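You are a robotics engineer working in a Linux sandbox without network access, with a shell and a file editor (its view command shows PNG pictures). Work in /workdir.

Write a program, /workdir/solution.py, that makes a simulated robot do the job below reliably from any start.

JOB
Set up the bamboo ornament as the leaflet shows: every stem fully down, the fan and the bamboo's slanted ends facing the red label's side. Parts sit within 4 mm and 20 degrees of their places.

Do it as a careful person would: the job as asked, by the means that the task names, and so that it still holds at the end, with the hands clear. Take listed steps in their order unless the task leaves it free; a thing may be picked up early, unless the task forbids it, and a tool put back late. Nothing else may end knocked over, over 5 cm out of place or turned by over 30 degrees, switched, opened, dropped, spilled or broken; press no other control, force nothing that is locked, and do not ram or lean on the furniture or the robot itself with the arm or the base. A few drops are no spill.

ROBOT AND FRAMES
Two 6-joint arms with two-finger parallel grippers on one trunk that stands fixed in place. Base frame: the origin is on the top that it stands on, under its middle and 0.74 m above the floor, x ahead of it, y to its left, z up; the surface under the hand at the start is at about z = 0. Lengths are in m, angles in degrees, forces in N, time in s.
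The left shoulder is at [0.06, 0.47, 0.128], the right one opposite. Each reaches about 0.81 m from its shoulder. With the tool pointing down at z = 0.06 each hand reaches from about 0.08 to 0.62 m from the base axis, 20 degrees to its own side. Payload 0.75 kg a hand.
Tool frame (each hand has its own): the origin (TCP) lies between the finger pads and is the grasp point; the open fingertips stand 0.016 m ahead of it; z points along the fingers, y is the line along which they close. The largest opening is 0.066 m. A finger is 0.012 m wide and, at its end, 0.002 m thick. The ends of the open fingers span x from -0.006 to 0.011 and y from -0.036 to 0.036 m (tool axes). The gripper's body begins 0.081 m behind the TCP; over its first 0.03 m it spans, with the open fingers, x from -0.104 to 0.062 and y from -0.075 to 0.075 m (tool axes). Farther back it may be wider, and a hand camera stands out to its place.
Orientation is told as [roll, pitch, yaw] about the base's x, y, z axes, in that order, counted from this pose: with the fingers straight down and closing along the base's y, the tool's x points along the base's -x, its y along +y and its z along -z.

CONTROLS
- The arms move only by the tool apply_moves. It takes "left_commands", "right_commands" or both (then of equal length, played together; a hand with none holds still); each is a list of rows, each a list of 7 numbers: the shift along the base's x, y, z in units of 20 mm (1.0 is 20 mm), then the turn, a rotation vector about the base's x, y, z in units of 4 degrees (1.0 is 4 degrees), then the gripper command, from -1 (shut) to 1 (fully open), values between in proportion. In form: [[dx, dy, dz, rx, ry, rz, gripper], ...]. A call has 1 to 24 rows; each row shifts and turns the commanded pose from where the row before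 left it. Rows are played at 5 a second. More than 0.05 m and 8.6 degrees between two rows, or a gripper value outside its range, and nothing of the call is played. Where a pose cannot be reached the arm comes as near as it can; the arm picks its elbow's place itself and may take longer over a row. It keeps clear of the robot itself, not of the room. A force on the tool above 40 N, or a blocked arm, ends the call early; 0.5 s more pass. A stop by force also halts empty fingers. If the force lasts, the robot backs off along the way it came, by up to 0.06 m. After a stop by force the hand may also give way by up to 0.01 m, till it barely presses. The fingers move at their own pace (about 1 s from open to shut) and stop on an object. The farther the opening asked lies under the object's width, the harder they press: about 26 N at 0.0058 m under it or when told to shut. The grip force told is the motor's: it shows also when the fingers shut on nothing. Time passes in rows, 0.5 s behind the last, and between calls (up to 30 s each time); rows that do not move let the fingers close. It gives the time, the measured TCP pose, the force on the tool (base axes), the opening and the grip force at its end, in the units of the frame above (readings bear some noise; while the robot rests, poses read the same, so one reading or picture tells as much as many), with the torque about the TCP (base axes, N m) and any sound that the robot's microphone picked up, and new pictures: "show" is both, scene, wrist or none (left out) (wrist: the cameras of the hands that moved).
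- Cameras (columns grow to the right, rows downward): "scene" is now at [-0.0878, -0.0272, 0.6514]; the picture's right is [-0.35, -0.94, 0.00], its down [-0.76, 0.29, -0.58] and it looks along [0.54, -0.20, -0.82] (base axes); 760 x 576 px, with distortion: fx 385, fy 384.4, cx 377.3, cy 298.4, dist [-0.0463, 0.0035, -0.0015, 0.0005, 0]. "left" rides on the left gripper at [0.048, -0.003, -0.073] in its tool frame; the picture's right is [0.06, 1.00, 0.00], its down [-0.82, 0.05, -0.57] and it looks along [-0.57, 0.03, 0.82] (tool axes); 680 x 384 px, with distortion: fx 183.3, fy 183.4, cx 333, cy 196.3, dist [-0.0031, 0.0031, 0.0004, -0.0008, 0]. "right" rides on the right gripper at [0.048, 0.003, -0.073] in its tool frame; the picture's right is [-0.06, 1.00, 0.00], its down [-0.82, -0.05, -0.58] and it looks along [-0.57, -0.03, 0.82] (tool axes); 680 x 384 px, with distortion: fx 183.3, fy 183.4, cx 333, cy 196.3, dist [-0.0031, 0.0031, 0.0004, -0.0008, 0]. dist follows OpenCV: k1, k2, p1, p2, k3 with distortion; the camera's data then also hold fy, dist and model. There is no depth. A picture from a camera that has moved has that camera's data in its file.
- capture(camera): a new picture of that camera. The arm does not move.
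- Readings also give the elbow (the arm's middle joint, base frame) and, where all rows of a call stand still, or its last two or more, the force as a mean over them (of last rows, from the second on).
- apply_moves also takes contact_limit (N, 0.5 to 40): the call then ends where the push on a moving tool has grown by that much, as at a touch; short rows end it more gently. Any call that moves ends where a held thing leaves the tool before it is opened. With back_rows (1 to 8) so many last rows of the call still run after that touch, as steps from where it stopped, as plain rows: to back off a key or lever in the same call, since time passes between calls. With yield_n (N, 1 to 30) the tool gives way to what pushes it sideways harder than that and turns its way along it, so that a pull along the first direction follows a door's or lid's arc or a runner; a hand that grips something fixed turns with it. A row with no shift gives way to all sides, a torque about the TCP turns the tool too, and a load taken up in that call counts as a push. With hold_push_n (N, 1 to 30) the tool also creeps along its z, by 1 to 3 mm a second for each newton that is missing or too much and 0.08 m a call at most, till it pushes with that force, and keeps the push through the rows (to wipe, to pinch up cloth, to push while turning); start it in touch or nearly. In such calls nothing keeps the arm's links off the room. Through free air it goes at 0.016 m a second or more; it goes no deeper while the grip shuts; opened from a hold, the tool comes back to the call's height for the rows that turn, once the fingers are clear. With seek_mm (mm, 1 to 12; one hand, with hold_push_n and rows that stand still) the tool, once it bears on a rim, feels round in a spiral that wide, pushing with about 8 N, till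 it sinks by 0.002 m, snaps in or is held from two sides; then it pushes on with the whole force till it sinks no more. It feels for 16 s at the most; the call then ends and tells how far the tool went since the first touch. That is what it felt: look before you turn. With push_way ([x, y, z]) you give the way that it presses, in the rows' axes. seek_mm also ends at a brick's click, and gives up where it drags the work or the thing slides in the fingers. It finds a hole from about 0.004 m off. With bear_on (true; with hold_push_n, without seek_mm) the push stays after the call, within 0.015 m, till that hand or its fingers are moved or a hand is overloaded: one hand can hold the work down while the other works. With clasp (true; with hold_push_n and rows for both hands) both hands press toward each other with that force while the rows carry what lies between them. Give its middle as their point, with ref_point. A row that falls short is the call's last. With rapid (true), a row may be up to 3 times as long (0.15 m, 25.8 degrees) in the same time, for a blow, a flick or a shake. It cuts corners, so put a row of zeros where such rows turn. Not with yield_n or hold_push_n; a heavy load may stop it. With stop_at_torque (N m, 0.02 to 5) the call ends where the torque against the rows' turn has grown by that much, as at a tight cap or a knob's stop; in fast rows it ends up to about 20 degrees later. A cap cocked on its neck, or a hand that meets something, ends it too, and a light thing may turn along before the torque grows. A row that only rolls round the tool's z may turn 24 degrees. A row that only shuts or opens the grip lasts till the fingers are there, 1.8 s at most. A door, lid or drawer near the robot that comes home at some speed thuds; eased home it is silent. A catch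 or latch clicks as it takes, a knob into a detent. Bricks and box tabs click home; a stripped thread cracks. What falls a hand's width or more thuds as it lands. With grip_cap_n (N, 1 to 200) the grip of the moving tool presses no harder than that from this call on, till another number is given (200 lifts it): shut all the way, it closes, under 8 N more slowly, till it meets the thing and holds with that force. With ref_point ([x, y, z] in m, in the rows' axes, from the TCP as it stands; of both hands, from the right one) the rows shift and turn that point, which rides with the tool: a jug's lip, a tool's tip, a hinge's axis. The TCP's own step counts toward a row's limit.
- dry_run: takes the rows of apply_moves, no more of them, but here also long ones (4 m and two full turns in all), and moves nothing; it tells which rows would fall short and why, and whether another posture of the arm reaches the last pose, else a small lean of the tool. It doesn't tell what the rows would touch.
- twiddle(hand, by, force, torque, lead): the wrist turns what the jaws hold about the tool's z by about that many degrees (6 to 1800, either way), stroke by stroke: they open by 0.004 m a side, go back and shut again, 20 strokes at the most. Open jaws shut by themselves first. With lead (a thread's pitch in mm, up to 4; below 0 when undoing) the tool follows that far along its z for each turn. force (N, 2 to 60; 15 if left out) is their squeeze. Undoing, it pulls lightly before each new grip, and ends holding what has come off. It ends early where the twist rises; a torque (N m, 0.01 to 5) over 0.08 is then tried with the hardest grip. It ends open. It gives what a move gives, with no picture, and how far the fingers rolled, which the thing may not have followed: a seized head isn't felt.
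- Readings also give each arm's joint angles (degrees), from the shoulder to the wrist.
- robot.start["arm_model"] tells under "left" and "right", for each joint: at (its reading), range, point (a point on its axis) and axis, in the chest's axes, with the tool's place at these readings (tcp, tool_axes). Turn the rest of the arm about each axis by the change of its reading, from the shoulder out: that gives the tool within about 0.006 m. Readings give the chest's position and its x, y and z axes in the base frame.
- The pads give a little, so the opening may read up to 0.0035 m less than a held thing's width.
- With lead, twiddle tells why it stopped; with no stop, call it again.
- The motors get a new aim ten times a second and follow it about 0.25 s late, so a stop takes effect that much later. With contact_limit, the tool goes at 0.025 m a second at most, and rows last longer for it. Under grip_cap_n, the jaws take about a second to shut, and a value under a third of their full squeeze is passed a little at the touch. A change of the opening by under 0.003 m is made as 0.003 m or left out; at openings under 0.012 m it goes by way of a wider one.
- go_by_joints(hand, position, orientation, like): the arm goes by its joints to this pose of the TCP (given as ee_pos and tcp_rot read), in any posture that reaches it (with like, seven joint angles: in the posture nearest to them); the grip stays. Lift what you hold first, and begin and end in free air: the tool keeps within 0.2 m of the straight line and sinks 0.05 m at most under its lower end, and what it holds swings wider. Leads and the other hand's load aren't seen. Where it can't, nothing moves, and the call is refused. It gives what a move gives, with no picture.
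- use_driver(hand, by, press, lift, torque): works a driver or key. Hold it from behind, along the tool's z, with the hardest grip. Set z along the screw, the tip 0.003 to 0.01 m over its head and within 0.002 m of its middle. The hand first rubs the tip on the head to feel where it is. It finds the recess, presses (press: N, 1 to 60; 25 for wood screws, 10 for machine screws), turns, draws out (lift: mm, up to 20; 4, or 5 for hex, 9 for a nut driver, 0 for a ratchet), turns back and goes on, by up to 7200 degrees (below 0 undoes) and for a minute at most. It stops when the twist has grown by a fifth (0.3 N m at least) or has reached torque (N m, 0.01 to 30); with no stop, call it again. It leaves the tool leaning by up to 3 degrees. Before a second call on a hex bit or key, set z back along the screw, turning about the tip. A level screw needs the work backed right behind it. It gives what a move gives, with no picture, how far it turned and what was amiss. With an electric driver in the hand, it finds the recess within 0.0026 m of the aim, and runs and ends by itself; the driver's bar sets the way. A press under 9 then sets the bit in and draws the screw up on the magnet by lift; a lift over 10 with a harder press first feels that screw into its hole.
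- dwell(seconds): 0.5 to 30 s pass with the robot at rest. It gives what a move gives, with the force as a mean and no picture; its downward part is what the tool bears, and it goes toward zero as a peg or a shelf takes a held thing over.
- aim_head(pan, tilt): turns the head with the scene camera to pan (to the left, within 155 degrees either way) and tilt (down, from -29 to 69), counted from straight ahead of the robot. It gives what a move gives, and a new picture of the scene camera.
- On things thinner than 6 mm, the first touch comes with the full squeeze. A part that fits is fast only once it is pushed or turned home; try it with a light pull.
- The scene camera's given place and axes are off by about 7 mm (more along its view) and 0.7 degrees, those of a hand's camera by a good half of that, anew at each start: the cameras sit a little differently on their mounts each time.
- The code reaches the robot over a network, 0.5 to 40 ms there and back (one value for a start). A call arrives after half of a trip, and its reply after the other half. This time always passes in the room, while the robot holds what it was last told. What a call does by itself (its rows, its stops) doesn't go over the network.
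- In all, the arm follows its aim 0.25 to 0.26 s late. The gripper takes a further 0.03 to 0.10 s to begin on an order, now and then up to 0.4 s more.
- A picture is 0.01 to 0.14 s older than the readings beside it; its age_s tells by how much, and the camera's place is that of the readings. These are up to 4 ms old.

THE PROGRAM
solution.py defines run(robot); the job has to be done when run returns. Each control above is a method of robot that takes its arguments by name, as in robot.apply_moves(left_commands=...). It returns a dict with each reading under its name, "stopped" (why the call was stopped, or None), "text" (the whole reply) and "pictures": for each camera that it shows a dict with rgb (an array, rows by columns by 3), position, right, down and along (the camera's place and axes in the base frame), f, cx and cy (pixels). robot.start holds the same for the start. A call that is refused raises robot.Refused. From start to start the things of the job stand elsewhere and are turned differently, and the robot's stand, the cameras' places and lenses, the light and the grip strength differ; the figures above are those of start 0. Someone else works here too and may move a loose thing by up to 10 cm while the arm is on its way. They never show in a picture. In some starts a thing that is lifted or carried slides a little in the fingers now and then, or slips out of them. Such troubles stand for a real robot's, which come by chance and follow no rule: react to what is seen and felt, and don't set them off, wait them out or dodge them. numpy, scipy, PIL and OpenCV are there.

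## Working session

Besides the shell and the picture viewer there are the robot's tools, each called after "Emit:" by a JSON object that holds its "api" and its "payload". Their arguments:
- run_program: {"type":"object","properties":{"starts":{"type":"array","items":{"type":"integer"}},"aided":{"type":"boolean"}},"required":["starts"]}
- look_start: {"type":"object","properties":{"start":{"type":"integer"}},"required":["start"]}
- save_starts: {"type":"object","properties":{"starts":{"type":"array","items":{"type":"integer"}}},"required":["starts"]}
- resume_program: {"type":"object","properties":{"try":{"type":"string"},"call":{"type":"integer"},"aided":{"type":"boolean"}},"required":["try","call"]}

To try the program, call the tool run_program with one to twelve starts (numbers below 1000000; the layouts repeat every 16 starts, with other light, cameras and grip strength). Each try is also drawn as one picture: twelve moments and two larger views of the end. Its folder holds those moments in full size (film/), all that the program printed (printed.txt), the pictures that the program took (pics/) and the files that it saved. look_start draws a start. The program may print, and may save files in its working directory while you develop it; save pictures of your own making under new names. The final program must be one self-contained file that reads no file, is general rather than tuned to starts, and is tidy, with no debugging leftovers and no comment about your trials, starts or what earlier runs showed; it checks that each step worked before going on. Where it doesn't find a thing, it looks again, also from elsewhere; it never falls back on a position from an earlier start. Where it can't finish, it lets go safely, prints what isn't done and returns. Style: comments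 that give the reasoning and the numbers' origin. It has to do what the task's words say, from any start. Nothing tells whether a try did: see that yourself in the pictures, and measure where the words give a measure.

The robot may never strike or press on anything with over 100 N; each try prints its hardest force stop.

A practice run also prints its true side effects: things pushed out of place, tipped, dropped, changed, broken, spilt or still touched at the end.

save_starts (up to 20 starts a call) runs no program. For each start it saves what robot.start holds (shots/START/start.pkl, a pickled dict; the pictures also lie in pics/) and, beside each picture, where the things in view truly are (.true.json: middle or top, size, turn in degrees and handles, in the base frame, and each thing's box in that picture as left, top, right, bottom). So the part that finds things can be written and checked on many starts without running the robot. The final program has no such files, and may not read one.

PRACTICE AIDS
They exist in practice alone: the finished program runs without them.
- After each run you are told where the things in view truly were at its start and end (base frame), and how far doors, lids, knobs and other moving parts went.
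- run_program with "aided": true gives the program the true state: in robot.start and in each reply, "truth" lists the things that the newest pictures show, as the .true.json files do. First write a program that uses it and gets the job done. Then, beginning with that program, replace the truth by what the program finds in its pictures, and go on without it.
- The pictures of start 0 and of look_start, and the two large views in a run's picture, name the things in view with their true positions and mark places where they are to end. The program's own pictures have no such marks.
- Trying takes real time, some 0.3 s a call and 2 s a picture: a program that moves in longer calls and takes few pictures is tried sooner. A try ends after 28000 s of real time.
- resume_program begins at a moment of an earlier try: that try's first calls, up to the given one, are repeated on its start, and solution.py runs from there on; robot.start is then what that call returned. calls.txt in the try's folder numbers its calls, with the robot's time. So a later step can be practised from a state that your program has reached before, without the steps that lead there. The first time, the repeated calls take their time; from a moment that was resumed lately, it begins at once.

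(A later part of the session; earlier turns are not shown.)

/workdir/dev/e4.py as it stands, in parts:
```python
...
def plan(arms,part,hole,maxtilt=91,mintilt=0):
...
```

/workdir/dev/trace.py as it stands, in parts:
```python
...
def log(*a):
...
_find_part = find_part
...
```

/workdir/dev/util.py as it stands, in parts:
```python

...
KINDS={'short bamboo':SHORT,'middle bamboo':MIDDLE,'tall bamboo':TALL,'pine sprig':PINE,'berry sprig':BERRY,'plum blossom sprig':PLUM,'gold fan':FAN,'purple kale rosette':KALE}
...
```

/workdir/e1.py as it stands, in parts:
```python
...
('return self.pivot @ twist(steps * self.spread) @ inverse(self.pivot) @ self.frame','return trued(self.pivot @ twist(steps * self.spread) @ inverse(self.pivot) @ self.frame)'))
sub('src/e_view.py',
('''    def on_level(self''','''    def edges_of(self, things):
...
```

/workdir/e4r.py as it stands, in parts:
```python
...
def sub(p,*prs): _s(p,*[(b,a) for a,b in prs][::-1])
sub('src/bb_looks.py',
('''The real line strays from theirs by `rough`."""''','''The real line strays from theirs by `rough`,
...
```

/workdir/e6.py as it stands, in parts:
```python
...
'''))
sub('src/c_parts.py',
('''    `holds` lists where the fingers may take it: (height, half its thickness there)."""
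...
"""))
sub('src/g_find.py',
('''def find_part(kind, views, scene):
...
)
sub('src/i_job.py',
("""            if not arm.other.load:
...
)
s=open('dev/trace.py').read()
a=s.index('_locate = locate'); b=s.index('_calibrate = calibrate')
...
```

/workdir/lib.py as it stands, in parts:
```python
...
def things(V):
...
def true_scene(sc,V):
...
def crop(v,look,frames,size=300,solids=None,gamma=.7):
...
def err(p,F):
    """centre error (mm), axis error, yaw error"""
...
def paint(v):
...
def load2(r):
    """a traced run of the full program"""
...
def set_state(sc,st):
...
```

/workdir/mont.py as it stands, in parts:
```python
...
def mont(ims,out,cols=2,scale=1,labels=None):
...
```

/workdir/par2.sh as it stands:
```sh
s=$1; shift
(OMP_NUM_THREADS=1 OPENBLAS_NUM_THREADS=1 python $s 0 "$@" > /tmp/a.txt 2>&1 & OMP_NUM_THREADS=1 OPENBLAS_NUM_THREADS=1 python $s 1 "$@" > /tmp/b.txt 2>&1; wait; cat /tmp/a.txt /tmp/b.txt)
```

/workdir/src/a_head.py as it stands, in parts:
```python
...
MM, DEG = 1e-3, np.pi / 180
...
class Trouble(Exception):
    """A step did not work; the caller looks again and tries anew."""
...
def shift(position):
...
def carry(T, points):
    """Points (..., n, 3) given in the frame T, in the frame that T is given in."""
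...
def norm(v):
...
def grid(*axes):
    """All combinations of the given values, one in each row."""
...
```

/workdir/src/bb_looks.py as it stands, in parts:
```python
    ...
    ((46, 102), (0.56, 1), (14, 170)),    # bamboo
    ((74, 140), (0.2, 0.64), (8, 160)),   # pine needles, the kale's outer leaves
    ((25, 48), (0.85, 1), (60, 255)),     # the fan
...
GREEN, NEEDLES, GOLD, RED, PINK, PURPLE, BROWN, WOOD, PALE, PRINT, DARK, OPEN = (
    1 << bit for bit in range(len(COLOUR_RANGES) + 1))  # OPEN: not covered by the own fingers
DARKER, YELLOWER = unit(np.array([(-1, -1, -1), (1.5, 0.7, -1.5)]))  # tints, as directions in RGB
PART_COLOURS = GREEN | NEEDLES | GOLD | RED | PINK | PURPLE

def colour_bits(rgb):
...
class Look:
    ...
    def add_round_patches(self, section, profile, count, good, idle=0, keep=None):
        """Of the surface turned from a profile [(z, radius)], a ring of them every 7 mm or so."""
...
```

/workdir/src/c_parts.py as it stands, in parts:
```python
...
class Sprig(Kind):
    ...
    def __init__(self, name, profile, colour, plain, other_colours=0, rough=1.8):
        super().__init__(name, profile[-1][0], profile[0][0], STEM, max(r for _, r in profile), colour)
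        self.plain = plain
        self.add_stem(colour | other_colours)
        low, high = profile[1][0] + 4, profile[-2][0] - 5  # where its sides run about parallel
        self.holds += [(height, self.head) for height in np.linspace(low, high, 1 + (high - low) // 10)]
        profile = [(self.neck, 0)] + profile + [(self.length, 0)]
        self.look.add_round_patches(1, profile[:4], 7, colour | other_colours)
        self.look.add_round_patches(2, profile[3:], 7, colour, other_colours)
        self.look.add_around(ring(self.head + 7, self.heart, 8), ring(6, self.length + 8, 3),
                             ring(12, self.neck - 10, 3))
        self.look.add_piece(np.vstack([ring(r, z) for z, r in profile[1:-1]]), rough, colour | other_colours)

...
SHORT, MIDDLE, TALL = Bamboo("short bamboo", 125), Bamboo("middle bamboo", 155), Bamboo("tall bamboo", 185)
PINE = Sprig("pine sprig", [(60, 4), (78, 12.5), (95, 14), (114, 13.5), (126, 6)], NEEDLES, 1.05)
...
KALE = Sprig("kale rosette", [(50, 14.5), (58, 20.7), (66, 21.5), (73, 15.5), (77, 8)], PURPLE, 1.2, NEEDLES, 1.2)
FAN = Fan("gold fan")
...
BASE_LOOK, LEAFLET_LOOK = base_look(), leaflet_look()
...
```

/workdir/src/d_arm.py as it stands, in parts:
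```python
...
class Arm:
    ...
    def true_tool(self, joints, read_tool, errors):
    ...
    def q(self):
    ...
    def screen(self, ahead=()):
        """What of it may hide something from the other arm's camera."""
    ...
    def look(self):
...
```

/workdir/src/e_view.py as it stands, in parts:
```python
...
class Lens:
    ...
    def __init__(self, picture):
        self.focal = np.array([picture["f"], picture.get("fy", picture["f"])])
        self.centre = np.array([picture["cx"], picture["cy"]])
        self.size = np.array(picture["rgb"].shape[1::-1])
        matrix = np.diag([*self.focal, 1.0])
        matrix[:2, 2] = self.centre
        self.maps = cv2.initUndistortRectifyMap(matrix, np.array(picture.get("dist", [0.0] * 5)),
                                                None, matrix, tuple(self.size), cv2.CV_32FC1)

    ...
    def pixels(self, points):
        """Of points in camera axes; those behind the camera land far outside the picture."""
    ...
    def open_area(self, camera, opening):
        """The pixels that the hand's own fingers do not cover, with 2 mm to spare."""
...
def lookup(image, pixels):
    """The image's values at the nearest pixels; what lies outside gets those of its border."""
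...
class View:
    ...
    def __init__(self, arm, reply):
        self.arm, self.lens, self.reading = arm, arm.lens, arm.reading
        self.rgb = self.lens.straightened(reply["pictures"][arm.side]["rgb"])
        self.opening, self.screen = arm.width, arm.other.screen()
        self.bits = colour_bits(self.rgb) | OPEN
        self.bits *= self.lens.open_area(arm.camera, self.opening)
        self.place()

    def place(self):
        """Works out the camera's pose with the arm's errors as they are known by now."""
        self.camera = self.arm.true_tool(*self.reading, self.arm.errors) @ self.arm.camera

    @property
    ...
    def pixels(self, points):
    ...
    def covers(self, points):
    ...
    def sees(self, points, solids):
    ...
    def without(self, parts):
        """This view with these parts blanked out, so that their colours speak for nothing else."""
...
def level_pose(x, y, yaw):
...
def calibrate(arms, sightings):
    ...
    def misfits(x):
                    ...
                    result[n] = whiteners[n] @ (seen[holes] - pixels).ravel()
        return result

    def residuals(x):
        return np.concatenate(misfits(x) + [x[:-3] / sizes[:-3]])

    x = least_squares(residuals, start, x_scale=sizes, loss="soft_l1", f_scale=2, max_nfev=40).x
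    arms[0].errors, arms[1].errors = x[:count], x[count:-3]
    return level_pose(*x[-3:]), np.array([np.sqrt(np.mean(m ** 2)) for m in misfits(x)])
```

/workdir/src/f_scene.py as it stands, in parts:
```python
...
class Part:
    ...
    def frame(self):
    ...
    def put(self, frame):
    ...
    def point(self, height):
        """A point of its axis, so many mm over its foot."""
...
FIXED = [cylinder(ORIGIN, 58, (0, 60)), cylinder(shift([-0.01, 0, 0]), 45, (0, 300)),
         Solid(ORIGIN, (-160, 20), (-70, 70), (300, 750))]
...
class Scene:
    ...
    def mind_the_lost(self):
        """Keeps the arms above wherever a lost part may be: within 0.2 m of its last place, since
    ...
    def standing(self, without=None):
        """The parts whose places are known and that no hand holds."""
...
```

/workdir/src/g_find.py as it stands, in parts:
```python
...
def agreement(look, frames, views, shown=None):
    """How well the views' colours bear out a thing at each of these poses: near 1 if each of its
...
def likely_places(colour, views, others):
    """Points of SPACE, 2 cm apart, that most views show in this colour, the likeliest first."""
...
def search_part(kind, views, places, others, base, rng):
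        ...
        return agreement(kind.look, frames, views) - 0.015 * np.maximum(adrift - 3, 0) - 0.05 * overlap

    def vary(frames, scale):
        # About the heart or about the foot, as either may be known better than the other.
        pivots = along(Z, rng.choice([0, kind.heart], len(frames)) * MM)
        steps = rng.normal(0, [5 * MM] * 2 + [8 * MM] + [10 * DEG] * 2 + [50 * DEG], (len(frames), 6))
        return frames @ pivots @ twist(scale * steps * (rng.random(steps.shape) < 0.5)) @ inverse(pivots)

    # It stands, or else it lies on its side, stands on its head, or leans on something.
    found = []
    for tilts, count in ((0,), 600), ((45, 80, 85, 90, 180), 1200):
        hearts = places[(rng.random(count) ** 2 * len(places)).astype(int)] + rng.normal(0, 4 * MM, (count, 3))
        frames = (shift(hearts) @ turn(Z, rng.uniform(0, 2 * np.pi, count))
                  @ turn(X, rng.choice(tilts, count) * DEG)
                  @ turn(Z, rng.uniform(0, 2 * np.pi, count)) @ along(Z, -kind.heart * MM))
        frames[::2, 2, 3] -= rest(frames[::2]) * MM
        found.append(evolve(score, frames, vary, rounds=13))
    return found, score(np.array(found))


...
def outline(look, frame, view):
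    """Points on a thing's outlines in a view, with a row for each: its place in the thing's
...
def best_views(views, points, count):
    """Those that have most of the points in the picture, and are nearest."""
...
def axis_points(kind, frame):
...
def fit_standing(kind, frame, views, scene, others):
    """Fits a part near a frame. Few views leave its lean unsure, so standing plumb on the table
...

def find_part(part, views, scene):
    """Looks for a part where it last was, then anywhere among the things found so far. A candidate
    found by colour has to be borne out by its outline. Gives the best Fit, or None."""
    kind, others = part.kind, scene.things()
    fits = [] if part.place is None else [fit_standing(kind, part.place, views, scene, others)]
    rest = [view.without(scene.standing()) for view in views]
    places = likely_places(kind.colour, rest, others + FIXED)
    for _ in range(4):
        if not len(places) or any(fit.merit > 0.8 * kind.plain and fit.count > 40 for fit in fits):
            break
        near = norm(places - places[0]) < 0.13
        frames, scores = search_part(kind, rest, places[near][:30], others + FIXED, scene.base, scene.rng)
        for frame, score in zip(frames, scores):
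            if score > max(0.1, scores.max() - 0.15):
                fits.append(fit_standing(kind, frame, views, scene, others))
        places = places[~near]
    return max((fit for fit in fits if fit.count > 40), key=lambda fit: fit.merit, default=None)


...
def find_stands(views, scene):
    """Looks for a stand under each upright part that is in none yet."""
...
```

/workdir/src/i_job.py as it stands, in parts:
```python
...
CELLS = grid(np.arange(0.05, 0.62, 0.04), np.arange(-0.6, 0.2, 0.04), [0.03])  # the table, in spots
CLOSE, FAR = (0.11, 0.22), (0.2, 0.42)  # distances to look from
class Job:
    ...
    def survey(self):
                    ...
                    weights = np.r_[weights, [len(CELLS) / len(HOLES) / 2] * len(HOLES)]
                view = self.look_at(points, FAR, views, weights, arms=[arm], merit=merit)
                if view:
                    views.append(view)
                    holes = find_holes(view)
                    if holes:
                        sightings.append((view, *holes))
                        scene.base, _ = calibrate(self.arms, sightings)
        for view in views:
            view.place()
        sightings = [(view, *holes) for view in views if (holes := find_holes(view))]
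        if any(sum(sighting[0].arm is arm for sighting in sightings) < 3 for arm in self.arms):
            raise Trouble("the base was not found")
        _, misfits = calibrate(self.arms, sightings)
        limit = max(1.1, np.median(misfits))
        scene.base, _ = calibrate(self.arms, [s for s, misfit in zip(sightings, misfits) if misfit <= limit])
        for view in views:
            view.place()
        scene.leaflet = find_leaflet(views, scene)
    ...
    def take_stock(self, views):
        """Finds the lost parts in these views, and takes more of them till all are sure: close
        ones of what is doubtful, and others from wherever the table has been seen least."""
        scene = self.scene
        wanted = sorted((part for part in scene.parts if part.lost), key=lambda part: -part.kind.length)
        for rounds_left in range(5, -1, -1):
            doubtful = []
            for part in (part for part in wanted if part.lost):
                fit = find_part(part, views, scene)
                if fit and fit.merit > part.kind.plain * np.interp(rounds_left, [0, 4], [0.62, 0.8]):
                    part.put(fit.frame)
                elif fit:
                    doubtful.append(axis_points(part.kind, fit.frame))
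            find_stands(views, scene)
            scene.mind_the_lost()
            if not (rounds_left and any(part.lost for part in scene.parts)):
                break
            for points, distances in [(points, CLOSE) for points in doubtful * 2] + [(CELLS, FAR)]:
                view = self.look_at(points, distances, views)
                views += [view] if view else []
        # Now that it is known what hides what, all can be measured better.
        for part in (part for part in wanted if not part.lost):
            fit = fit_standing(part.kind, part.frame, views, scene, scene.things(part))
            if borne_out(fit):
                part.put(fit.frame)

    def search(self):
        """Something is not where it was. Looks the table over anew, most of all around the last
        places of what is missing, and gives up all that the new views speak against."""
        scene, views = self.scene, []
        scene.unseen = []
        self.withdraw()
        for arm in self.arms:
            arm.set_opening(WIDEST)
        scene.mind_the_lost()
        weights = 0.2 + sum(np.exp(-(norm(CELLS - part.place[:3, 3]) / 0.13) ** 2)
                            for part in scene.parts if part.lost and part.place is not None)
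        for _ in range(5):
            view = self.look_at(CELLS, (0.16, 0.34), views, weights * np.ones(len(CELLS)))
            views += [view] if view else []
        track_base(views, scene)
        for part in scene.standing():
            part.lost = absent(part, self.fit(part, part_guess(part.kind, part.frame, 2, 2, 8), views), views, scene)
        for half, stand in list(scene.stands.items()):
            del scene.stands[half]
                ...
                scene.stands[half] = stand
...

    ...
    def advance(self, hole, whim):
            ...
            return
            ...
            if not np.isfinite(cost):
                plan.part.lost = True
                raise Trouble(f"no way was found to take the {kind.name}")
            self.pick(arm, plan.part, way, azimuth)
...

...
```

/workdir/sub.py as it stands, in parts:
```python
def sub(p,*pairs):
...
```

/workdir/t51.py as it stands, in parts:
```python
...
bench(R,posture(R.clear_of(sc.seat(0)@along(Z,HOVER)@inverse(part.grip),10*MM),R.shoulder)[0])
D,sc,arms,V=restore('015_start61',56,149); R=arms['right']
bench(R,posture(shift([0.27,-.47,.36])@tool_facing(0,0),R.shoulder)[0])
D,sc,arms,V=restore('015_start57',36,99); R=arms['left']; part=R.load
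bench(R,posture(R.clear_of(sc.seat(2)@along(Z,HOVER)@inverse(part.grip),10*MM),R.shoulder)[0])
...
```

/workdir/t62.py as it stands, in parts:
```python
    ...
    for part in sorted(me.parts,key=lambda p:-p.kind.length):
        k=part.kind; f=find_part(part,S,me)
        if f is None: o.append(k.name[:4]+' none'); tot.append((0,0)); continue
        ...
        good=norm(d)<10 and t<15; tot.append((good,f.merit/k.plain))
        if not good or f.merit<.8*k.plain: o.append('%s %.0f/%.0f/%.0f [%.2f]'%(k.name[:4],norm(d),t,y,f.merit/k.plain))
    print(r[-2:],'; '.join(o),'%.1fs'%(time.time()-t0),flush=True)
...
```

```bash
cd /workdir && cat > e7.py <<'E'
from sub import sub
sub('src/e_view.py',
('''        self.size = np.array(picture["rgb"].shape[1::-1])
''','''        self.size = np.array(picture["rgb"].shape[1::-1])
        self.gains = np.ones(3)  # for red, green and blue, against its colour cast
'''),
('''        self.opening, self.screen = arm.width, arm.other.screen()
        self.bits = colour_bits(self.rgb) | OPEN
        self.bits *= self.lens.open_area(arm.camera, self.opening)
        self.place()

    def place(self):
        """Works out the camera's pose with the arm's errors as they are known by now."""
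        self.camera = self.arm.true_tool(*self.reading, self.arm.errors) @ self.arm.camera
''','''        self.opening, self.screen = arm.width, arm.other.screen()
        self.place()

    def place(self):
        """Works out the camera's pose and the colours, with its errors as they are known by now."""
        self.camera = self.arm.true_tool(*self.reading, self.arm.errors) @ self.arm.camera
        self.bits = colour_bits(np.minimum(self.rgb * self.lens.gains, 255)) | OPEN
        self.bits *= self.lens.open_area(self.arm.camera, self.opening)
'''),
('''    return level_pose(*x[-3:]), np.array([np.sqrt(np.mean(m ** 2)) for m in misfits(x)])
''','''    return level_pose(*x[-3:]), np.array([np.sqrt(np.mean(m ** 2)) for m in misfits(x)])


def balance(lens, views, base):
    """Takes out a camera's colour cast by the base's top, where that is lit but not glaring."""
    points = carry(base, BASE_LOOK.points[BASE_LOOK.sections == 1])
    rgb = np.vstack([lookup(view.rgb, view.pixels(points))[view.covers(points)] for view in views])
    rgb = rgb[(rgb.min(1) > 110) & (rgb.max(1) < 250)]
    if len(rgb) > 10:
        lens.gains = TOP_TINT / np.median(rgb / rgb[:, 1:2], 0)
'''))
sub('src/bb_looks.py',
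('((74, 140), (0.2, 0.64), (8, 160))','((68, 132), (0.2, 0.64), (8, 160))'),
('PART_COLOURS = GREEN','TOP_TINT = np.array([1.07, 1, 0.89])  # of the base\'s top, in the light that these ranges are for\nPART_COLOURS = GREEN'))
sub('src/i_job.py',
('''        for view in views:
            view.place()
        scene.leaflet =''','''        for arm in self.arms:
            balance(arm.lens, [view for view in views if view.arm is arm], scene.base)
        for view in views:
            view.place()
        scene.leaflet ='''))
E
python e7.py; sed -i 's/set_state(sc,D\[.views.\]\[len(S)+12\]\[.state.\]); sc.base=D\[.views.\]\[len(S)\]\[.state.\]\[.base.\]/set_state(sc,D["views"][len(S)]["state"])/' t62.py; cat sub.py; time bash par2.sh t62.py 1; time bash par2.sh t62.py 3
```

```text
def sub(p,*pairs):
    s=open(p).read()
    for a,b in pairs:
        assert s.count(a)==1,(p,a,s.count(a))
        s=s.replace(a,b)
    open(p,'w').write(s)
t0  11.2s
t1  11.9s
t7 kale 1/36/0 [0.97] 14.2s
50 midd 1/1/-4 [0.70]; gold none 14.2s
52 pine 1/5/0 [0.79]; pine 2/0/0 [0.73] 11.3s
56 shor 3/0/2 [0.79] 10.6s
58  10.3s
61 pine none 13.0s
91 kale 2/93/0 [0.85] 10.4s
good 77/81  mean merit 1.003  false accepted 2
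15  15.9s
t6 pine 1/0/0 [0.78]; gold 1/0/-1 [0.76] 11.4s
48  8.4s
51  11.6s
53 pine 9/174/0 [0.88]; shor 2/0/2 [0.68] 10.3s
57  14.3s
60 tall 2/0/1 [0.78]; midd 2/0/-1 [0.79]; shor 2/1/-178 [0.23] 18.4s
62 pine 75/91/0 [1.10] 10.9s
good 70/72  mean merit 1.010  false accepted 2
t0 tall 11/179/139 [0.82]; kale none 8.7s
t1 plum none 9.3s
t7 tall 111/180/-147 [0.72]; midd 56/24/-61 [0.57]; kale 1/35/0 [0.94] 7.9s
50 plum none 6.6s
52 pine 12/2/0 [0.74]; pine none 7.7s
56 pine 3/3/0 [0.74]; shor none; gold 691/71/-32 [0.28] 8.1s
58 gold none 7.3s
61 tall 102/177/-118 [0.57]; pine none; shor none 7.7s
91 kale 2/93/0 [0.83] 6.1s
good 65/81  mean merit 1.017  false accepted 5
15 tall 110/179/-135 [0.86]; midd 57/173/-89 [0.83]; shor 568/64/137 [0.42]; gold none 6.7s
t6 pine 0/0/0 [0.77] 9.7s
48 shor none; kale none 5.4s
51 midd 55/21/-141 [0.73]; shor none 7.0s
53 tall 109/0/118 [0.42]; midd 1/1/1 [0.77]; pine none; shor 11/8/141 [0.36]; kale 18/47/0 [0.77] 9.5s
57 shor 10/1/48 [0.59] 5.5s
60 tall 111/1/-97 [0.49]; midd 10/28/-79 [0.44]; shor 53/33/129 [0.40] 6.1s
62 pine 74/91/0 [1.01]; shor none 8.4s
good 54/72  mean merit 1.040  false accepted 5
real	2m2.128s
user	3m50.365s
sys	0m1.769s

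real	1m25.515s
user	2m33.149s
sys	0m2.571s
```

```bash
cd /workdir && for s in 50 53 60 61 62; do echo == $s; awk '/take_stock ->/{exit} /find /{print}' runs/015_start$s/log.txt | cut -c1-120 | grep -v "berry\|kale\|plum"; done
```

```text
== 50
    find tall bamboo 18 0.65/708 [254.2  75.2   5.9] [0. 0. 1.]
    find middle bamboo 18 0.55/473 [263.7 -32.5   7.1] [-0. -0.  1.]
    find pine sprig 18 0.98/277 [  93.9 -271.2   15.4] [ 0.8  0.6 -0. ]
    find pine sprig 18 0.98/270 [ 467.  -379.1   12.4] [-0.8 -0.5  0. ]
    find short bamboo 18 0.66/459 [259.2  22.5   6.2] [-0. -0.  1.]
    find gold fan 18 None None None
    find middle bamboo 21 0.68/667 [263.7 -33.8   6.6] [-0.  0.  1.]
    find gold fan 21 None None None
    find gold fan 22 None None None
    find gold fan 23 None None None
    find gold fan 24 None None None
    find gold fan 25 None None None
== 53
    find tall bamboo 15 0.75/719 [232.9 123.4   6.1] [ 0. -0.  1.]
    find middle bamboo 15 0.66/528 [274.6  21.3   6.1] [ 0. -0.  1.]
    find pine sprig 15 0.92/261 [ 182.1 -126.4    0.9] [-1.  -0.3  0.1]
    find pine sprig 15 0.95/254 [ 136.6 -201.9   15.2] [ 0.4 -0.9 -0. ]
    find short bamboo 15 0.43/429 [254.1  72.3   5.8] [ 0. -0.  1.]
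    find gold fan 15 None None None
    find short bamboo 18 0.76/556 [254.1  71.8   5.5] [0. 0. 1.]
    find gold fan 18 0.83/206 [200.1   6.4   5.5] [-0. -0.  1.]
== 60
    find tall bamboo 17 0.59/666 [263.8 135.4   5.9] [-0.  0.  1.]
    find middle bamboo 17 0.59/569 [264.8  25.3   6.4] [-0.  0.  1.]
    find pine sprig 17 1.10/231 [ 353.4 -306.7   16.6] [ 0.5 -0.9 -0. ]
    find pine sprig 17 1.09/153 [ 455.  -511.1   13.6] [-0.7  0.7  0. ]
    find short bamboo 17 0.59/516 [264.5  80.5   6. ] [-0.  0.  1.]
    find gold fan 17 0.66/205 [189.5  40.7   6.5] [-0. -0.  1.]
    find tall bamboo 24 0.66/750 [264.1 135.6   5.6] [-0.  0.  1.]
    find middle bamboo 24 0.73/698 [265.1  25.5   5.8] [-0. -0.  1.]
    find short bamboo 24 0.64/504 [264.9  80.1   6.3] [-0.  0.  1.]
== 61
    find tall bamboo 15 0.82/747 [371.  117.2   6.3] [-0.  0.  1.]
    find middle bamboo 15 0.75/653 [376.8   7.1   5.9] [0. 0. 1.]
    find pine sprig 15 1.03/292 [200.3 -70.3  16.9] [ 0.3 -1.  -0. ]
    find pine sprig 15 1.09/197 [ 430.4 -493.1   16.3] [-1.  -0.1 -0. ]
    find short bamboo 15 0.77/508 [374.   62.4   6. ] [-0. -0.  1.]
    find gold fan 15 0.78/214 [300.5  18.2   6.3] [0. 0. 1.]
== 62
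    find tall bamboo 16 0.80/727 [348.1 120.2   6.9] [-0.  0.  1.]
    find middle bamboo 16 0.76/665 [326.8  12.    5.9] [-0.  0.  1.]
    find pine sprig 16 1.11/264 [ 442.8 -424.9   17. ] [-0.8 -0.6 -0. ]
    find pine sprig 16 1.21/209 [ 483.7 -459.5   13.2] [-0.6  0.8  0. ]
    find short bamboo 16 0.84/492 [338.1  67.4   6.3] [-0. -0.  1.]
    find gold fan 16 0.69/180 [255.4  42.    5.8] [-0.  0.  1.]
```

```bash
cd /workdir && cat > t63.py <<'E'
from lib import *
ims=[];lab=[]
for r,k,near in [('015_start50',FAN,None),('015_start53',PINE,(.13,-.14)),('015_start53',FAN,None),('015_start62',PINE,(.44,-.42))]:
    D,sc,arms,V=load2(r); S=[V[i] for i,d in enumerate(D['views'][:26]) if d['tag'] in('survey','take_stock')]
    set_state(sc,D['views'][len(S)]['state'])
    for a in arms.values(): balance(a.lens,[v for v in S if v.arm is a],sc.base)
    for v in S: v.place()
    b=[t for v in S for t in v.truth or [] if t['name']=='ornament base'][0]; sc.T=shift(sc.base[:3,3]-np.array(b['centre'])*[1,1,0])
    true_scene(sc,S); p=min([p for p in sc.parts if p.kind is k],key=lambda p:norm(p.point(60)[:2]-near) if near else 0)
    print(r,p.frame[:3,3],p.frame[:3,2],[t for t in things(S).values() if KINDS.get(t['name']) is k])
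    for v in best_views(S,axis_points(k,p.frame),4):
        ims.append(crop(v,k.look,[p.frame],200)); w=copy(v); w.rgb=paint(v)[...,::-1]; ims.append(crop(w,k.look,[p.frame],200,gamma=1)); lab+=['%s v%d %.2f'%(r[-2:],v.n,norm(v.eye-p.point(60))),'']
mont(ims,'v/a.png',8,1,lab)
E
python t63.py | cut -c1-500
```

```text
015_start50 [ 0.2 -0.   0. ] [0. 0. 1.] [{'name': 'gold fan', 'centre': [0.187, -0.024, 0.051], 'size': [0.054, 0.012, 0.09], 'yaw': -45.0, 'tilt': 0, 'foot_top_z': [0.006, 0.096]}]
015_start53 [ 0.1 -0.2  0. ] [1.  0.2 0. ] [{'name': 'pine sprig', 'centre': [0.162, -0.258, 0.015], 'size': [0.03, 0.03, 0.128], 'yaw': 23.0, 'tilt': 90, 'foot_top_z': [-0.004, 0.033]}, {'name': 'pine sprig', 'centre': [0.12, -0.142, 0.015], 'size': [0.03, 0.03, 0.128], 'yaw': 104.0, 'tilt': 90, 'foot_top_z': [-0.003, 0.033]}]
015_start53 [0.2 0.  0. ] [0. 0. 1.] [{'name': 'gold fan', 'centre': [0.202, 0.009, 0.051], 'size': [0.054, 0.012, 0.09], 'yaw': -28.0, 'tilt': 0, 'foot_top_z': [0.006, 0.096]}]
015_start62 [ 0.5 -0.5  0. ] [-0.6  0.8  0. ] [{'name': 'pine sprig', 'centre': [0.393, -0.463, 0.015], 'size': [0.03, 0.03, 0.128], 'yaw': -52.0, 'tilt': 90, 'foot_top_z': [-0.006, 0.036]}, {'name': 'pine sprig', 'centre': [0.444, -0.407, 0.015], 'size': [0.03, 0.03, 0.128], 'yaw': -143.0, 'tilt': 90, 'foot_top_z': [-0.004, 0.033]}]
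```

View /workdir/v/a.png

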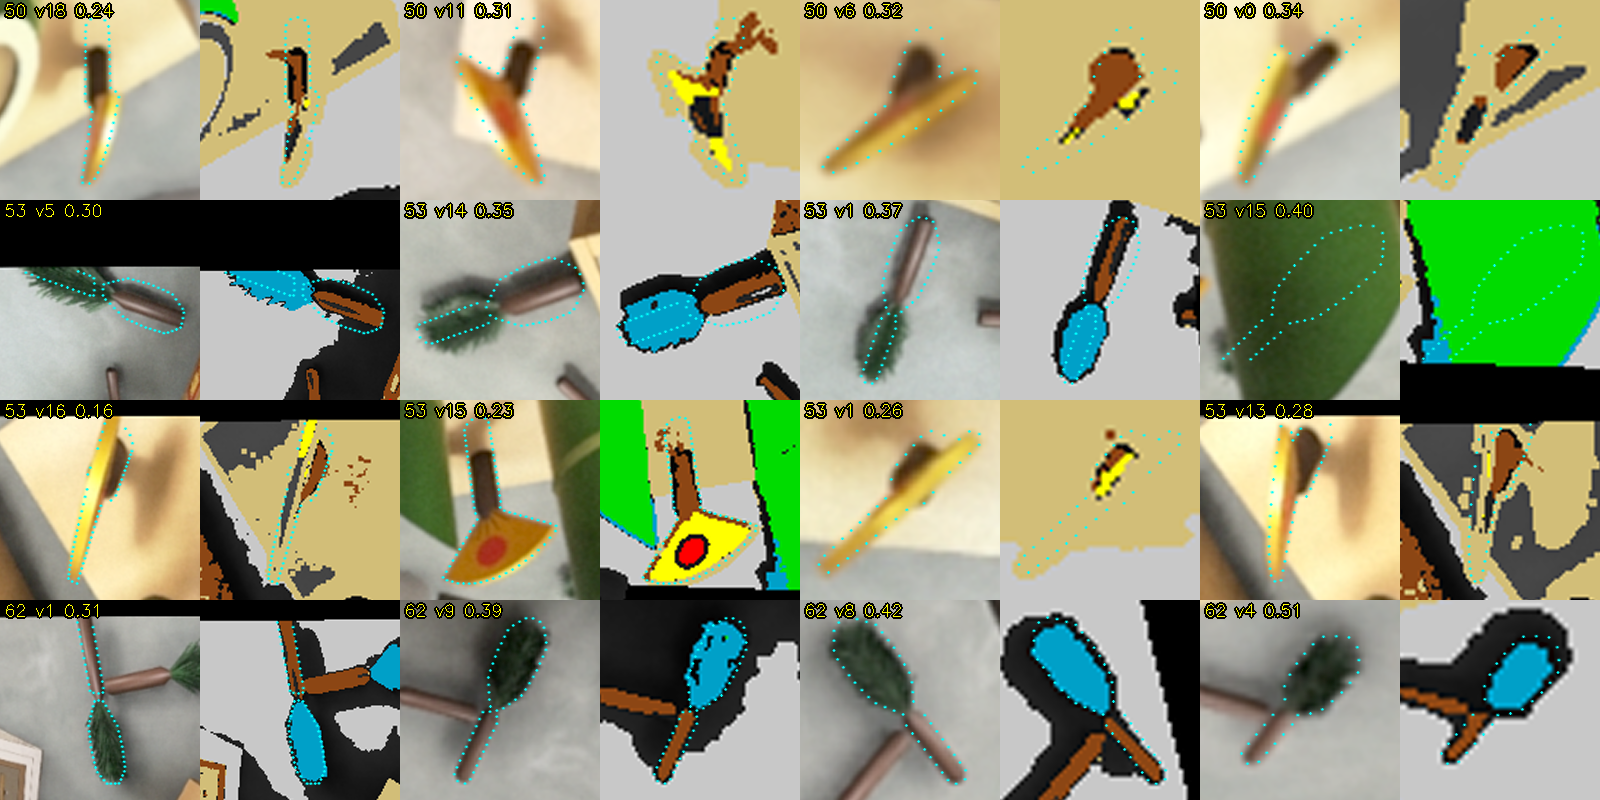

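```bash
cd /workdir && cat > e8.py <<'E'
from sub import sub
sub('src/c_parts.py',
('''        self.look.add_round_patches(1, profile[:4], 7, colour | other_colours)
        self.look.add_round_patches(2, profile[3:], 7, colour, other_colours)
''','''        shade = DARK * (colour == NEEDLES)  # dark needles lose their hue
        self.look.add_round_patches(1, profile[:4], 7, colour | other_colours, shade)
        self.look.add_round_patches(2, profile[3:], 7, colour, other_colours | shade)
'''))
sub('src/g_find.py',
('''def find_part(part, views, scene):
    """Looks for a part where it last was, then anywhere among the things found so far. A candidate
    found by colour has to be borne out by its outline. Gives the best Fit, or None."""
    kind, others = part.kind, scene.things()
    fits = [] if part.place is None else [fit_standing(kind, part.place, views, scene, others)]
''','''def find_part(kind, hint, views, scene):
    """Looks for a part at a hinted frame, if any, then anywhere among the things found so far. A
    candidate found by colour has to be borne out by its outline. Gives the best Fit, or None."""
    others = scene.things()
    fits = [] if hint is None else [fit_standing(kind, hint, views, scene, others)]
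'''),
('''            if score > max(0.1, scores.max() - 0.15):
''','''            if score > max(0, scores.max() - 0.15):
'''),
('''    for tilts, count in ((0,), 600), ((45, 80, 85, 90, 180), 1200):
''','''    for tilts, count in ((0,), 600), ((45, 80, 85, 90, 180 if kind is KALE else 90), 1200):
'''),
('''    # It stands, or else it lies on its side, stands on its head, or leans on something.
''','''    # It stands, or else it lies on its side or leans on something. The kale can stand on its head.
'''))
sub('src/i_job.py',
('''        ones of what is doubtful, and others from wherever the table has been seen least."""''',
'''        ones of what is doubtful, others from wherever the table has been seen least and, since
        the fan hardly shows edge on, from new sides of the stands."""'''),
('''        for rounds_left in range(5, -1, -1):
            doubtful = []
            for part in (part for part in wanted if part.lost):
                fit = find_part(part, views, scene)
                if fit and fit.merit > part.kind.plain * np.interp(rounds_left, [0, 4], [0.62, 0.8]):
                    part.put(fit.frame)
                elif fit:
                    doubtful.append(axis_points(part.kind, fit.frame))
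            find_stands(views, scene)
            scene.mind_the_lost()
            if not (rounds_left and any(part.lost for part in scene.parts)):
                break
            for points, distances in [(points, CLOSE) for points in doubtful * 2] + [(CELLS, FAR)]:
''','''        hints = {part: part.place for part in wanted}
        for rounds_left in range(5, -1, -1):
            doubtful = []
            for part in (part for part in wanted if part.lost):
                fit = find_part(part.kind, hints[part], views, scene)
                if fit and fit.merit > part.kind.plain * np.interp(rounds_left, [0, 4], [0.62, 0.8]):
                    part.put(fit.frame)
                elif fit and fit.merit > 0.3:
                    hints[part] = fit.frame
                    doubtful.append(axis_points(part.kind, fit.frame))
            find_stands(views, scene)
            scene.mind_the_lost()
            if not (rounds_left and scene.sought):
                break
            stands = [carry(stand.frame, stand.half * grid([-0.6, 0.6], [-0.6, 0.6], [5]))
                      for stand in scene.stands.values() if len(doubtful) < len(scene.sought) or rounds_left < 4]
            for points, distances in [(points, CLOSE) for points in doubtful * 2 + stands] + [(CELLS, FAR)]:
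'''),
('''                plan.part.lost = True
                raise Trouble(f"no way was found''','''                # Either the room kept for a lost part bars the way, or this one is misjudged.
                plan.part.lost, scene.sought = not any(part.lost for part in scene.parts), []
                raise Trouble(f"no way was found'''))
sub('dev/trace.py',
('''def find_part(part, views, scene):
    f = _find_part(part, views, scene)
    log('    find', part.kind.name,''','''def find_part(kind, hint, views, scene):
    f = _find_part(kind, hint, views, scene)
    log('    find', kind.name,'''))
sub('t62.py',('find_part(part,S,me)','find_part(k,None,S,me)'))
E
python e8.py;  time bash par2.sh t62.py 1; time bash par2.sh t62.py 3
```

```text
t0  11.5s
t1  9.8s
t7 kale 22/53/0 [0.56] 9.8s
50 midd 1/1/-4 [0.70] 13.6s
52 pine 2/5/0 [0.80]; pine 2/0/0 [0.73] 14.3s
56 shor 3/0/3 [0.79] 13.4s
58  9.9s
61 pine none 10.3s
91 kale 2/93/0 [0.86] 14.7s
good 78/81  mean merit 1.003  false accepted 1
15  11.8s
t6 pine 1/0/0 [0.78]; gold 1/0/-1 [0.76] 12.8s
48  9.4s
51  14.6s
53 pine 9/174/0 [0.87]; shor 2/0/1 [0.74] 16.0s
57  15.0s
60 tall 2/0/1 [0.78]; midd 2/0/-1 [0.79]; shor 2/1/-177 [0.23] 17.1s
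62 pine 75/91/0 [1.10] 14.0s
good 70/72  mean merit 1.012  false accepted 2
t0 kale none 10.2s
t1 midd 14/1/10 [0.38]; shor 15/12/127 [0.46]; plum none 7.0s
t7 tall 111/0/-53 [0.46]; kale 31/72/0 [0.48] 7.6s
50 plum none 6.9s
52 pine none 8.8s
56 pine 1/1/0 [0.76]; shor none; gold none 9.6s
58 gold none 8.0s
61 tall 110/1/3 [0.47]; pine 255/80/0 [0.60]; shor none 7.4s
91 kale 2/93/0 [0.85] 6.3s
good 66/81  mean merit 1.015  false accepted 1
15 tall 13/3/-42 [0.84]; gold none 11.4s
t6 pine 0/0/0 [0.77] 10.7s
48 shor none; kale none 7.6s
51 midd 55/21/-141 [0.73]; shor none 8.3s
53 tall 109/0/118 [0.42]; midd 1/1/1 [0.77]; pine none; shor 31/31/-80 [0.41]; kale 36/78/0 [0.53] 8.7s
57 pine 259/79/0 [0.81]; shor 10/1/48 [0.60]; kale none 7.1s
60 tall 111/1/-97 [0.49]; midd 10/28/-79 [0.44]; shor 52/27/180 [0.40] 8.9s
62 pine 74/91/0 [1.02]; shor none 7.7s
good 54/72  mean merit 1.040  false accepted 4
real	2m3.681s
user	3m59.560s
sys	0m1.895s

real	1m27.129s
user	2m46.252s
sys	0m2.520s
```

```bash
cd /workdir && cat > t64.py <<'E'
from lib import *
ims=[];lab=[]
for r,step in [('015_start57',3),('015_start61',3),('015_start61',1),('015_start60',1)]:
    D,sc,arms,V=load2(r); S=[V[i] for i,d in enumerate(D['views']) if d['tag']=='survey']
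    set_state(sc,D["views"][len(S)]["state"])
    for a in arms.values(): balance(a.lens,[v for v in S if v.arm is a],sc.base)
    for v in S: v.place()
    b=[t for v in S for t in v.truth or [] if t['name']=='ornament base'][0]; sc.T=shift(sc.base[:3,3]-np.array(b['centre'])*[1,1,0]); lf=sc.leaflet
    true_scene(sc,S); S=S[::step]
    me=Scene(); me.base=sc.base; me.leaflet=lf
    for part in sorted(me.parts,key=lambda p:-p.kind.length)[:5]:
        k=part.kind; f=find_part(k,None,S,me)
        if f is None:
            print(r,k.name,'none',[p.point(90) for p in sc.parts if p.kind is k],[p.point(90) for p in me.standing() if p.kind is k]); rest=[v.without(me.standing()) for v in S]
            print((likely_places(k.colour,rest,me.things()+FIXED)/MM).round()[:12])
            if k is PINE:
                p=max([p for p in sc.parts if p.kind is k],key=lambda p:min(norm(p.point(50)-q.point(50)) for q in me.standing()))
                for v in best_views(S,axis_points(k,p.frame),4):
                    ims.append(crop(v,k.look,[p.frame],200)); w=copy(v); w.rgb=paint(v)[...,::-1]; ims.append(crop(w,k.look,[p.frame],200,gamma=1)); lab+=['%s none v%d %.2f'%(r[-2:],v.n,norm(v.eye-p.point(60))),'']
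            continue
        if f.merit>.62*k.plain: part.put(f.frame)
        p=min([p for p in sc.parts if p.kind is k],key=lambda p:norm(p.point(50)-f.frame[:3,3])); d,t,y=err(p,f.frame)
        if norm(d)>100 and k is PINE or k is SHORT and abs(y)>50 and step==1:
            print(r,k.name,f.merit,f.count,f.frame[:3,3]/MM,f.frame[:3,2])
            for v in (best_views(S,axis_points(k,f.frame),4)*4)[:4]:
                ims.append(crop(v,k.look,[f.frame],200)); w=copy(v); w.rgb=paint(v)[...,::-1]; ims.append(crop(w,k.look,[f.frame],200,gamma=1)); lab+=['%s v%d %.2f'%(r[-2:],v.n,norm(v.eye-p.point(60))),'']
mont(ims,'v/a.png',8,1,lab)
E
python t64.py | cut -c1-300
```

```text
015_start57 pine sprig 0.8533896945828585 92 [114.1 -96.2  -6.5] [ 0.3 -0.3  0.9]
015_start61 pine sprig 0.6249386690801753 151 [119.4 112.3  -1.7] [ 0.2 -0.1  1. ]
015_start61 short bamboo none [array([0.4, 0.1, 0.1])] []
[]
015_start61 pine sprig none [array([ 0.3, -0.5,  0. ]), array([ 0.2, -0.2,  0. ])] [array([ 0.2, -0.2,  0. ])]
[[ 140.  100.   68.]
 [ 140.  120.   68.]
 [ 130.  100.   44.]
 [ 120.   90.   68.]
 [ 130.  130.   56.]
 [ 520. -230.   80.]
 [ 640. -170.  140.]
 [ 370.   50.  104.]
 [ 320. -470.   44.]
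 [ 380.   50.   80.]
 [ 310. -480.   32.]
 [ 330. -480.   32.]]
015_start60 short bamboo 0.17124684123268125 518 [263.7  79.8   5.8] [0. 0. 1.]
```

View /workdir/v/a.png

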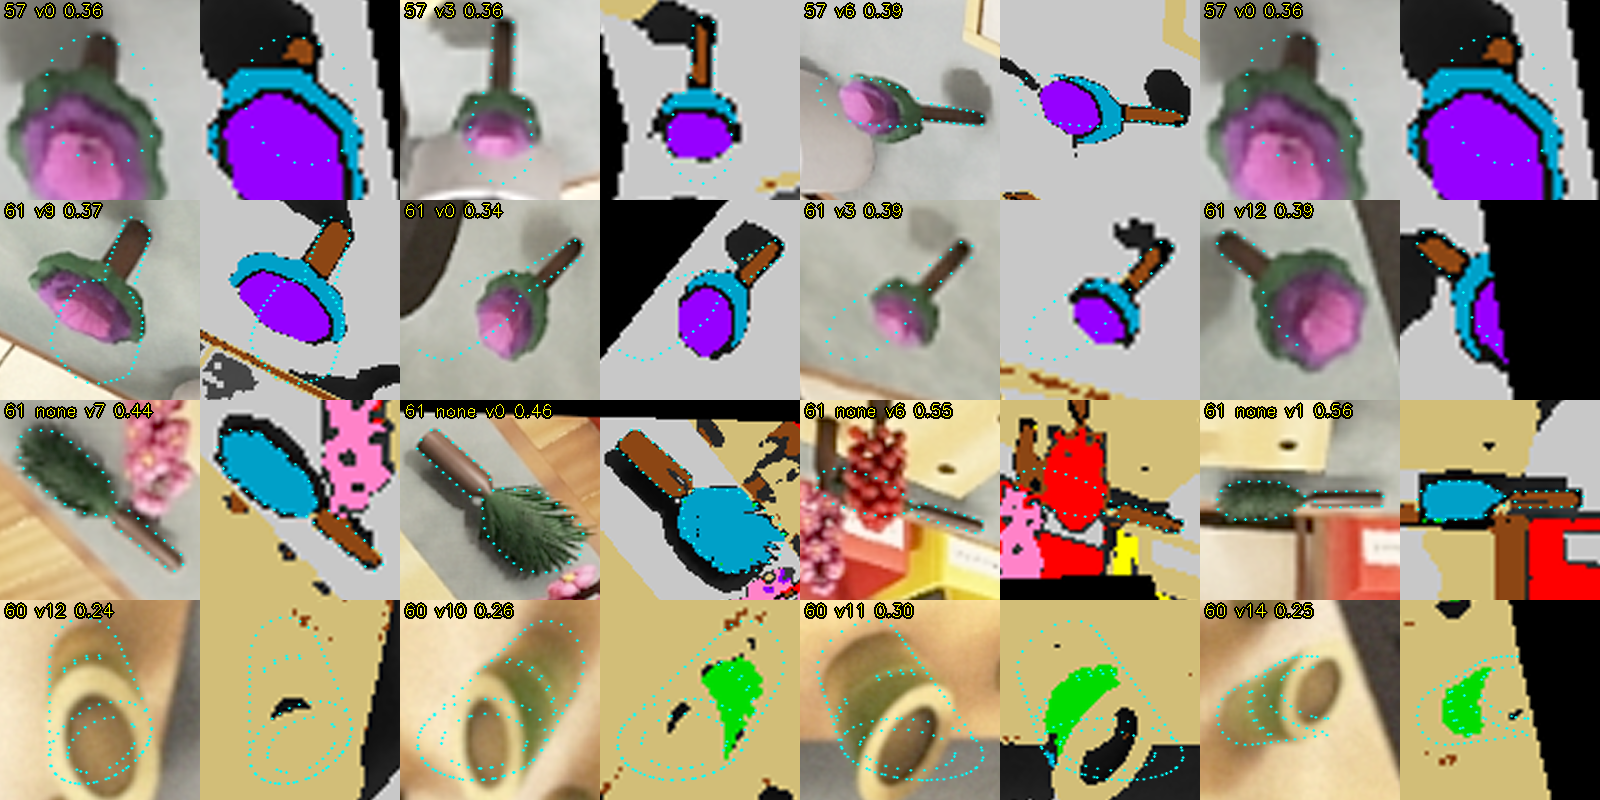

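```bash
cd /workdir && cat > e9.py <<'E'
from sub import sub
sub('src/i_job.py',
('''        wanted = sorted((part for part in scene.parts if part.lost), key=lambda part: -part.kind.length)
''','''        # A bamboo may pass for a shorter one, and any green for needles: hence this order.
        wanted = sorted((part for part in scene.parts if part.lost),
                        key=lambda part: (part.kind is PINE, -part.kind.length))
'''))
sub('t62.py',('key=lambda p:-p.kind.length','key=lambda p:(p.kind is PINE,-p.kind.length)'),
("        if f.merit>.62*k.plain: part.put(f.frame)\n","        vs=best_views(S,axis_points(k,f.frame),5); ag=agreement(k.look,f.frame[None],vs,[v.sees(carry(f.frame,k.look.points),me.things()) for v in vs])[0]\n        if f.merit>.62*k.plain: part.put(f.frame)\n"),
("if not good or f.merit<.8*k.plain: o.append('%s %.0f/%.0f/%.0f [%.2f]'%(k.name[:4],norm(d),t,y,f.merit/k.plain))","if not good or f.merit<.8*k.plain or ag<.25: o.append('%s %.0f/%.0f/%.0f [%.2f c%.2f]'%(k.name[:4],norm(d),t,y,f.merit/k.plain,ag))"))
E
python e9.py;  time bash par2.sh t62.py 1; time bash par2.sh t62.py 3
```

```text
t0 midd 1/0/-2 [1.00 c0.25]; gold 1/2/3 [1.07 c0.12] 11.9s
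t1 midd 1/0/-2 [1.10 c0.23]; shor 1/1/-173 [0.30 c-0.01]; plum 3/15/0 [1.12 c0.34]; kale 1/0/0 [0.95 c0.13] 13.7s
t7 gold 2/0/-1 [0.99 c-0.04]; kale 31/81/0 [0.55 c0.07] 10.1s
50 midd 1/1/-4 [0.70 c0.30]; gold 1/0/-2 [0.85 c-0.10]; kale 1/0/0 [0.83 c0.17] 9.9s
52 gold 4/6/3 [0.86 c-0.29]; kale 2/0/0 [0.84 c-0.04] 8.5s
56 shor 3/1/3 [0.57 c0.08]; gold 4/5/2 [0.92 c-0.07]; kale 2/0/0 [1.01 c0.17] 10.7s
58 gold 2/1/-5 [1.15 c0.19] 9.8s
61 shor 26/0/85 [0.42 c0.10]; plum 1/0/0 [1.04 c0.22] 10.3s
91 gold 4/0/3 [0.88 c-0.10]; kale 2/93/0 [0.85 c0.64] 14.7s
good 77/81  mean merit 0.988  false accepted 2
15 gold 1/0/-0 [1.09 c0.00] 10.6s
t6 shor 1/1/1 [0.90 c0.16]; gold 1/0/-1 [0.76 c-0.12]; pine 6/7/0 [0.74 c0.52] 11.1s
48 shor 1/1/2 [1.04 c0.20]; plum 6/1/0 [1.00 c0.15] 12.7s
51 shor 2/1/1 [1.02 c0.22]; gold 1/0/-1 [1.00 c0.20] 9.1s
53 tall 3/0/1 [0.97 c0.20]; midd 1/0/-1 [0.86 c0.20]; shor 2/0/0 [0.68 c0.02]; plum 2/0/0 [1.03 c0.03]; gold 1/0/0 [1.02 c-0.13]; kale 3/0/0 [0.96 c0.04]; pine 9/174/0 [0.88 c0.44] 11.4s
57 kale 3/0/0 [1.02 c0.10] 9.5s
60 tall 2/0/1 [0.78 c0.28]; midd 2/0/-1 [0.79 c0.28]; shor 2/1/-180 [0.23 c-0.22]; gold 2/1/-0 [0.89 c0.18] 16.4s
62 gold 0/0/1 [0.94 c-0.10]; kale 1/0/0 [0.99 c0.20]; pine 75/91/0 [1.10 c0.75] 17.2s
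good 70/72  mean merit 1.015  false accepted 2
t0 plum 1/0/0 [0.99 c0.08]; gold 2/4/2 [1.15 c-0.00]; kale none 9.7s
t1 midd 14/1/10 [0.38 c-0.07]; shor 7/0/118 [0.59 c0.34]; plum none; gold 2/2/-6 [1.08 c0.24]; kale 1/0/0 [1.06 c0.14] 10.2s
t7 tall 111/0/-53 [0.46 c0.33]; shor 13/21/-6 [0.79 c0.44]; gold 1/0/-1 [0.95 c0.14]; kale 1/36/0 [0.95 c0.37] 11.3s
50 plum none; berr 0/0/0 [0.80 c0.17]; gold 1/0/-2 [0.84 c-0.00]; kale 1/0/0 [0.84 c0.11] 10.1s
52 gold 4/4/4 [0.84 c-0.25]; kale 2/0/0 [0.83 c-0.05]; pine none 8.4s
56 shor none; plum 8/8/0 [0.96 c0.13]; gold 708/97/-14 [0.27 c0.05]; kale 2/0/0 [0.92 c0.13]; pine 1/2/0 [0.75 c0.26] 10.1s
58 tall 3/0/-2 [1.20 c0.20]; shor 3/1/1 [1.09 c0.24]; gold none 8.6s
61 tall 110/1/3 [0.47 c0.18]; shor none; plum 2/0/0 [1.17 c0.23]; gold 1/0/0 [1.18 c0.23]; pine none 6.1s
91 shor 2/1/7 [0.90 c0.24]; plum 4/6/0 [1.07 c0.22]; kale 2/94/0 [0.85 c0.52] 6.7s
good 66/81  mean merit 1.016  false accepted 3
15 tall 13/3/-42 [0.84 c0.08]; plum 2/8/0 [0.99 c0.11]; gold none 13.6s
t6 kale 1/0/0 [0.94 c0.13]; pine 0/0/0 [0.77 c0.60] 11.6s
48 shor none; kale none 6.5s
51 midd 55/21/-141 [0.73 c0.37]; shor none; kale 1/0/0 [1.06 c0.11] 5.9s
53 tall 109/0/118 [0.42 c0.22]; midd 1/1/1 [0.77 c0.21]; shor 11/7/163 [0.36 c0.23]; plum 3/0/0 [1.11 c0.14]; gold 1/2/-2 [1.10 c0.01]; kale 41/81/0 [0.58 c0.15]; pine none 9.2s
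57 kale 3/0/0 [1.13 c0.25] 9.2s
60 tall 111/1/-97 [0.49 c0.20]; midd 10/28/-79 [0.44 c0.11]; shor 54/33/134 [0.40 c0.25]; plum 3/0/0 [0.89 c0.02]; gold 3/1/-0 [1.00 c0.11] 8.2s
62 shor none; gold 1/1/-1 [1.11 c0.23]; pine 73/89/0 [1.01 c0.56] 7.4s
good 57/72  mean merit 1.048  false accepted 3
real	1m51.349s
user	3m37.233s
sys	0m1.868s

real	1m38.040s
user	3m0.489s
sys	0m2.618s
```

```bash
cd /workdir && grep -n "TROUBLE\|=====" runs/015_start50/log.txt | cut -c1-200; grep -n "TROUBLE" runs/015_start60/log.txt | cut -c1-200
```

```text
30:[215 c42 cpu67 r73706] fill ================ 0 short bamboo
32:[215 c42 cpu68 r73707] recover ('TROUBLE', Trouble('no way was found to take the short bamboo'), [0.066, 0.066])
81:[327 c84 cpu80 r73853] fill ================ 1 middle bamboo
114:[378 c113 cpu87 r73940] fill ================ 2 tall bamboo
141:[429 c141 cpu94 r74022] fill ================ 3 pine sprig
172:[488 c173 cpu103 r74087] fill ================ 4 pine sprig
247:[605 c258 cpu117 r74232] recover ('TROUBLE', Trouble('the pine sprig did not go into its hole'), [0.0281, 0.066])
268:[641 c271 cpu123 r74282] recover ('TROUBLE', Unseen('the pine sprig is not seen in the fingers'), [0.0281, 0.066])
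328:[773 c322 cpu141 r74413] fill ================ 5 berry sprig
372:[844 c369 cpu147 r74491] fill ================ 6 plum blossom sprig
402:[897 c400 cpu153 r74580] fill ================ 7 gold fan
424:[948 c432 cpu158 r74707] fill ================ 8 kale rosette
85:[342 c111 cpu70 r73890] recover ('TROUBLE', Unseen('the short bamboo is not seen in the fingers'), [0.0265, 0.066])
```

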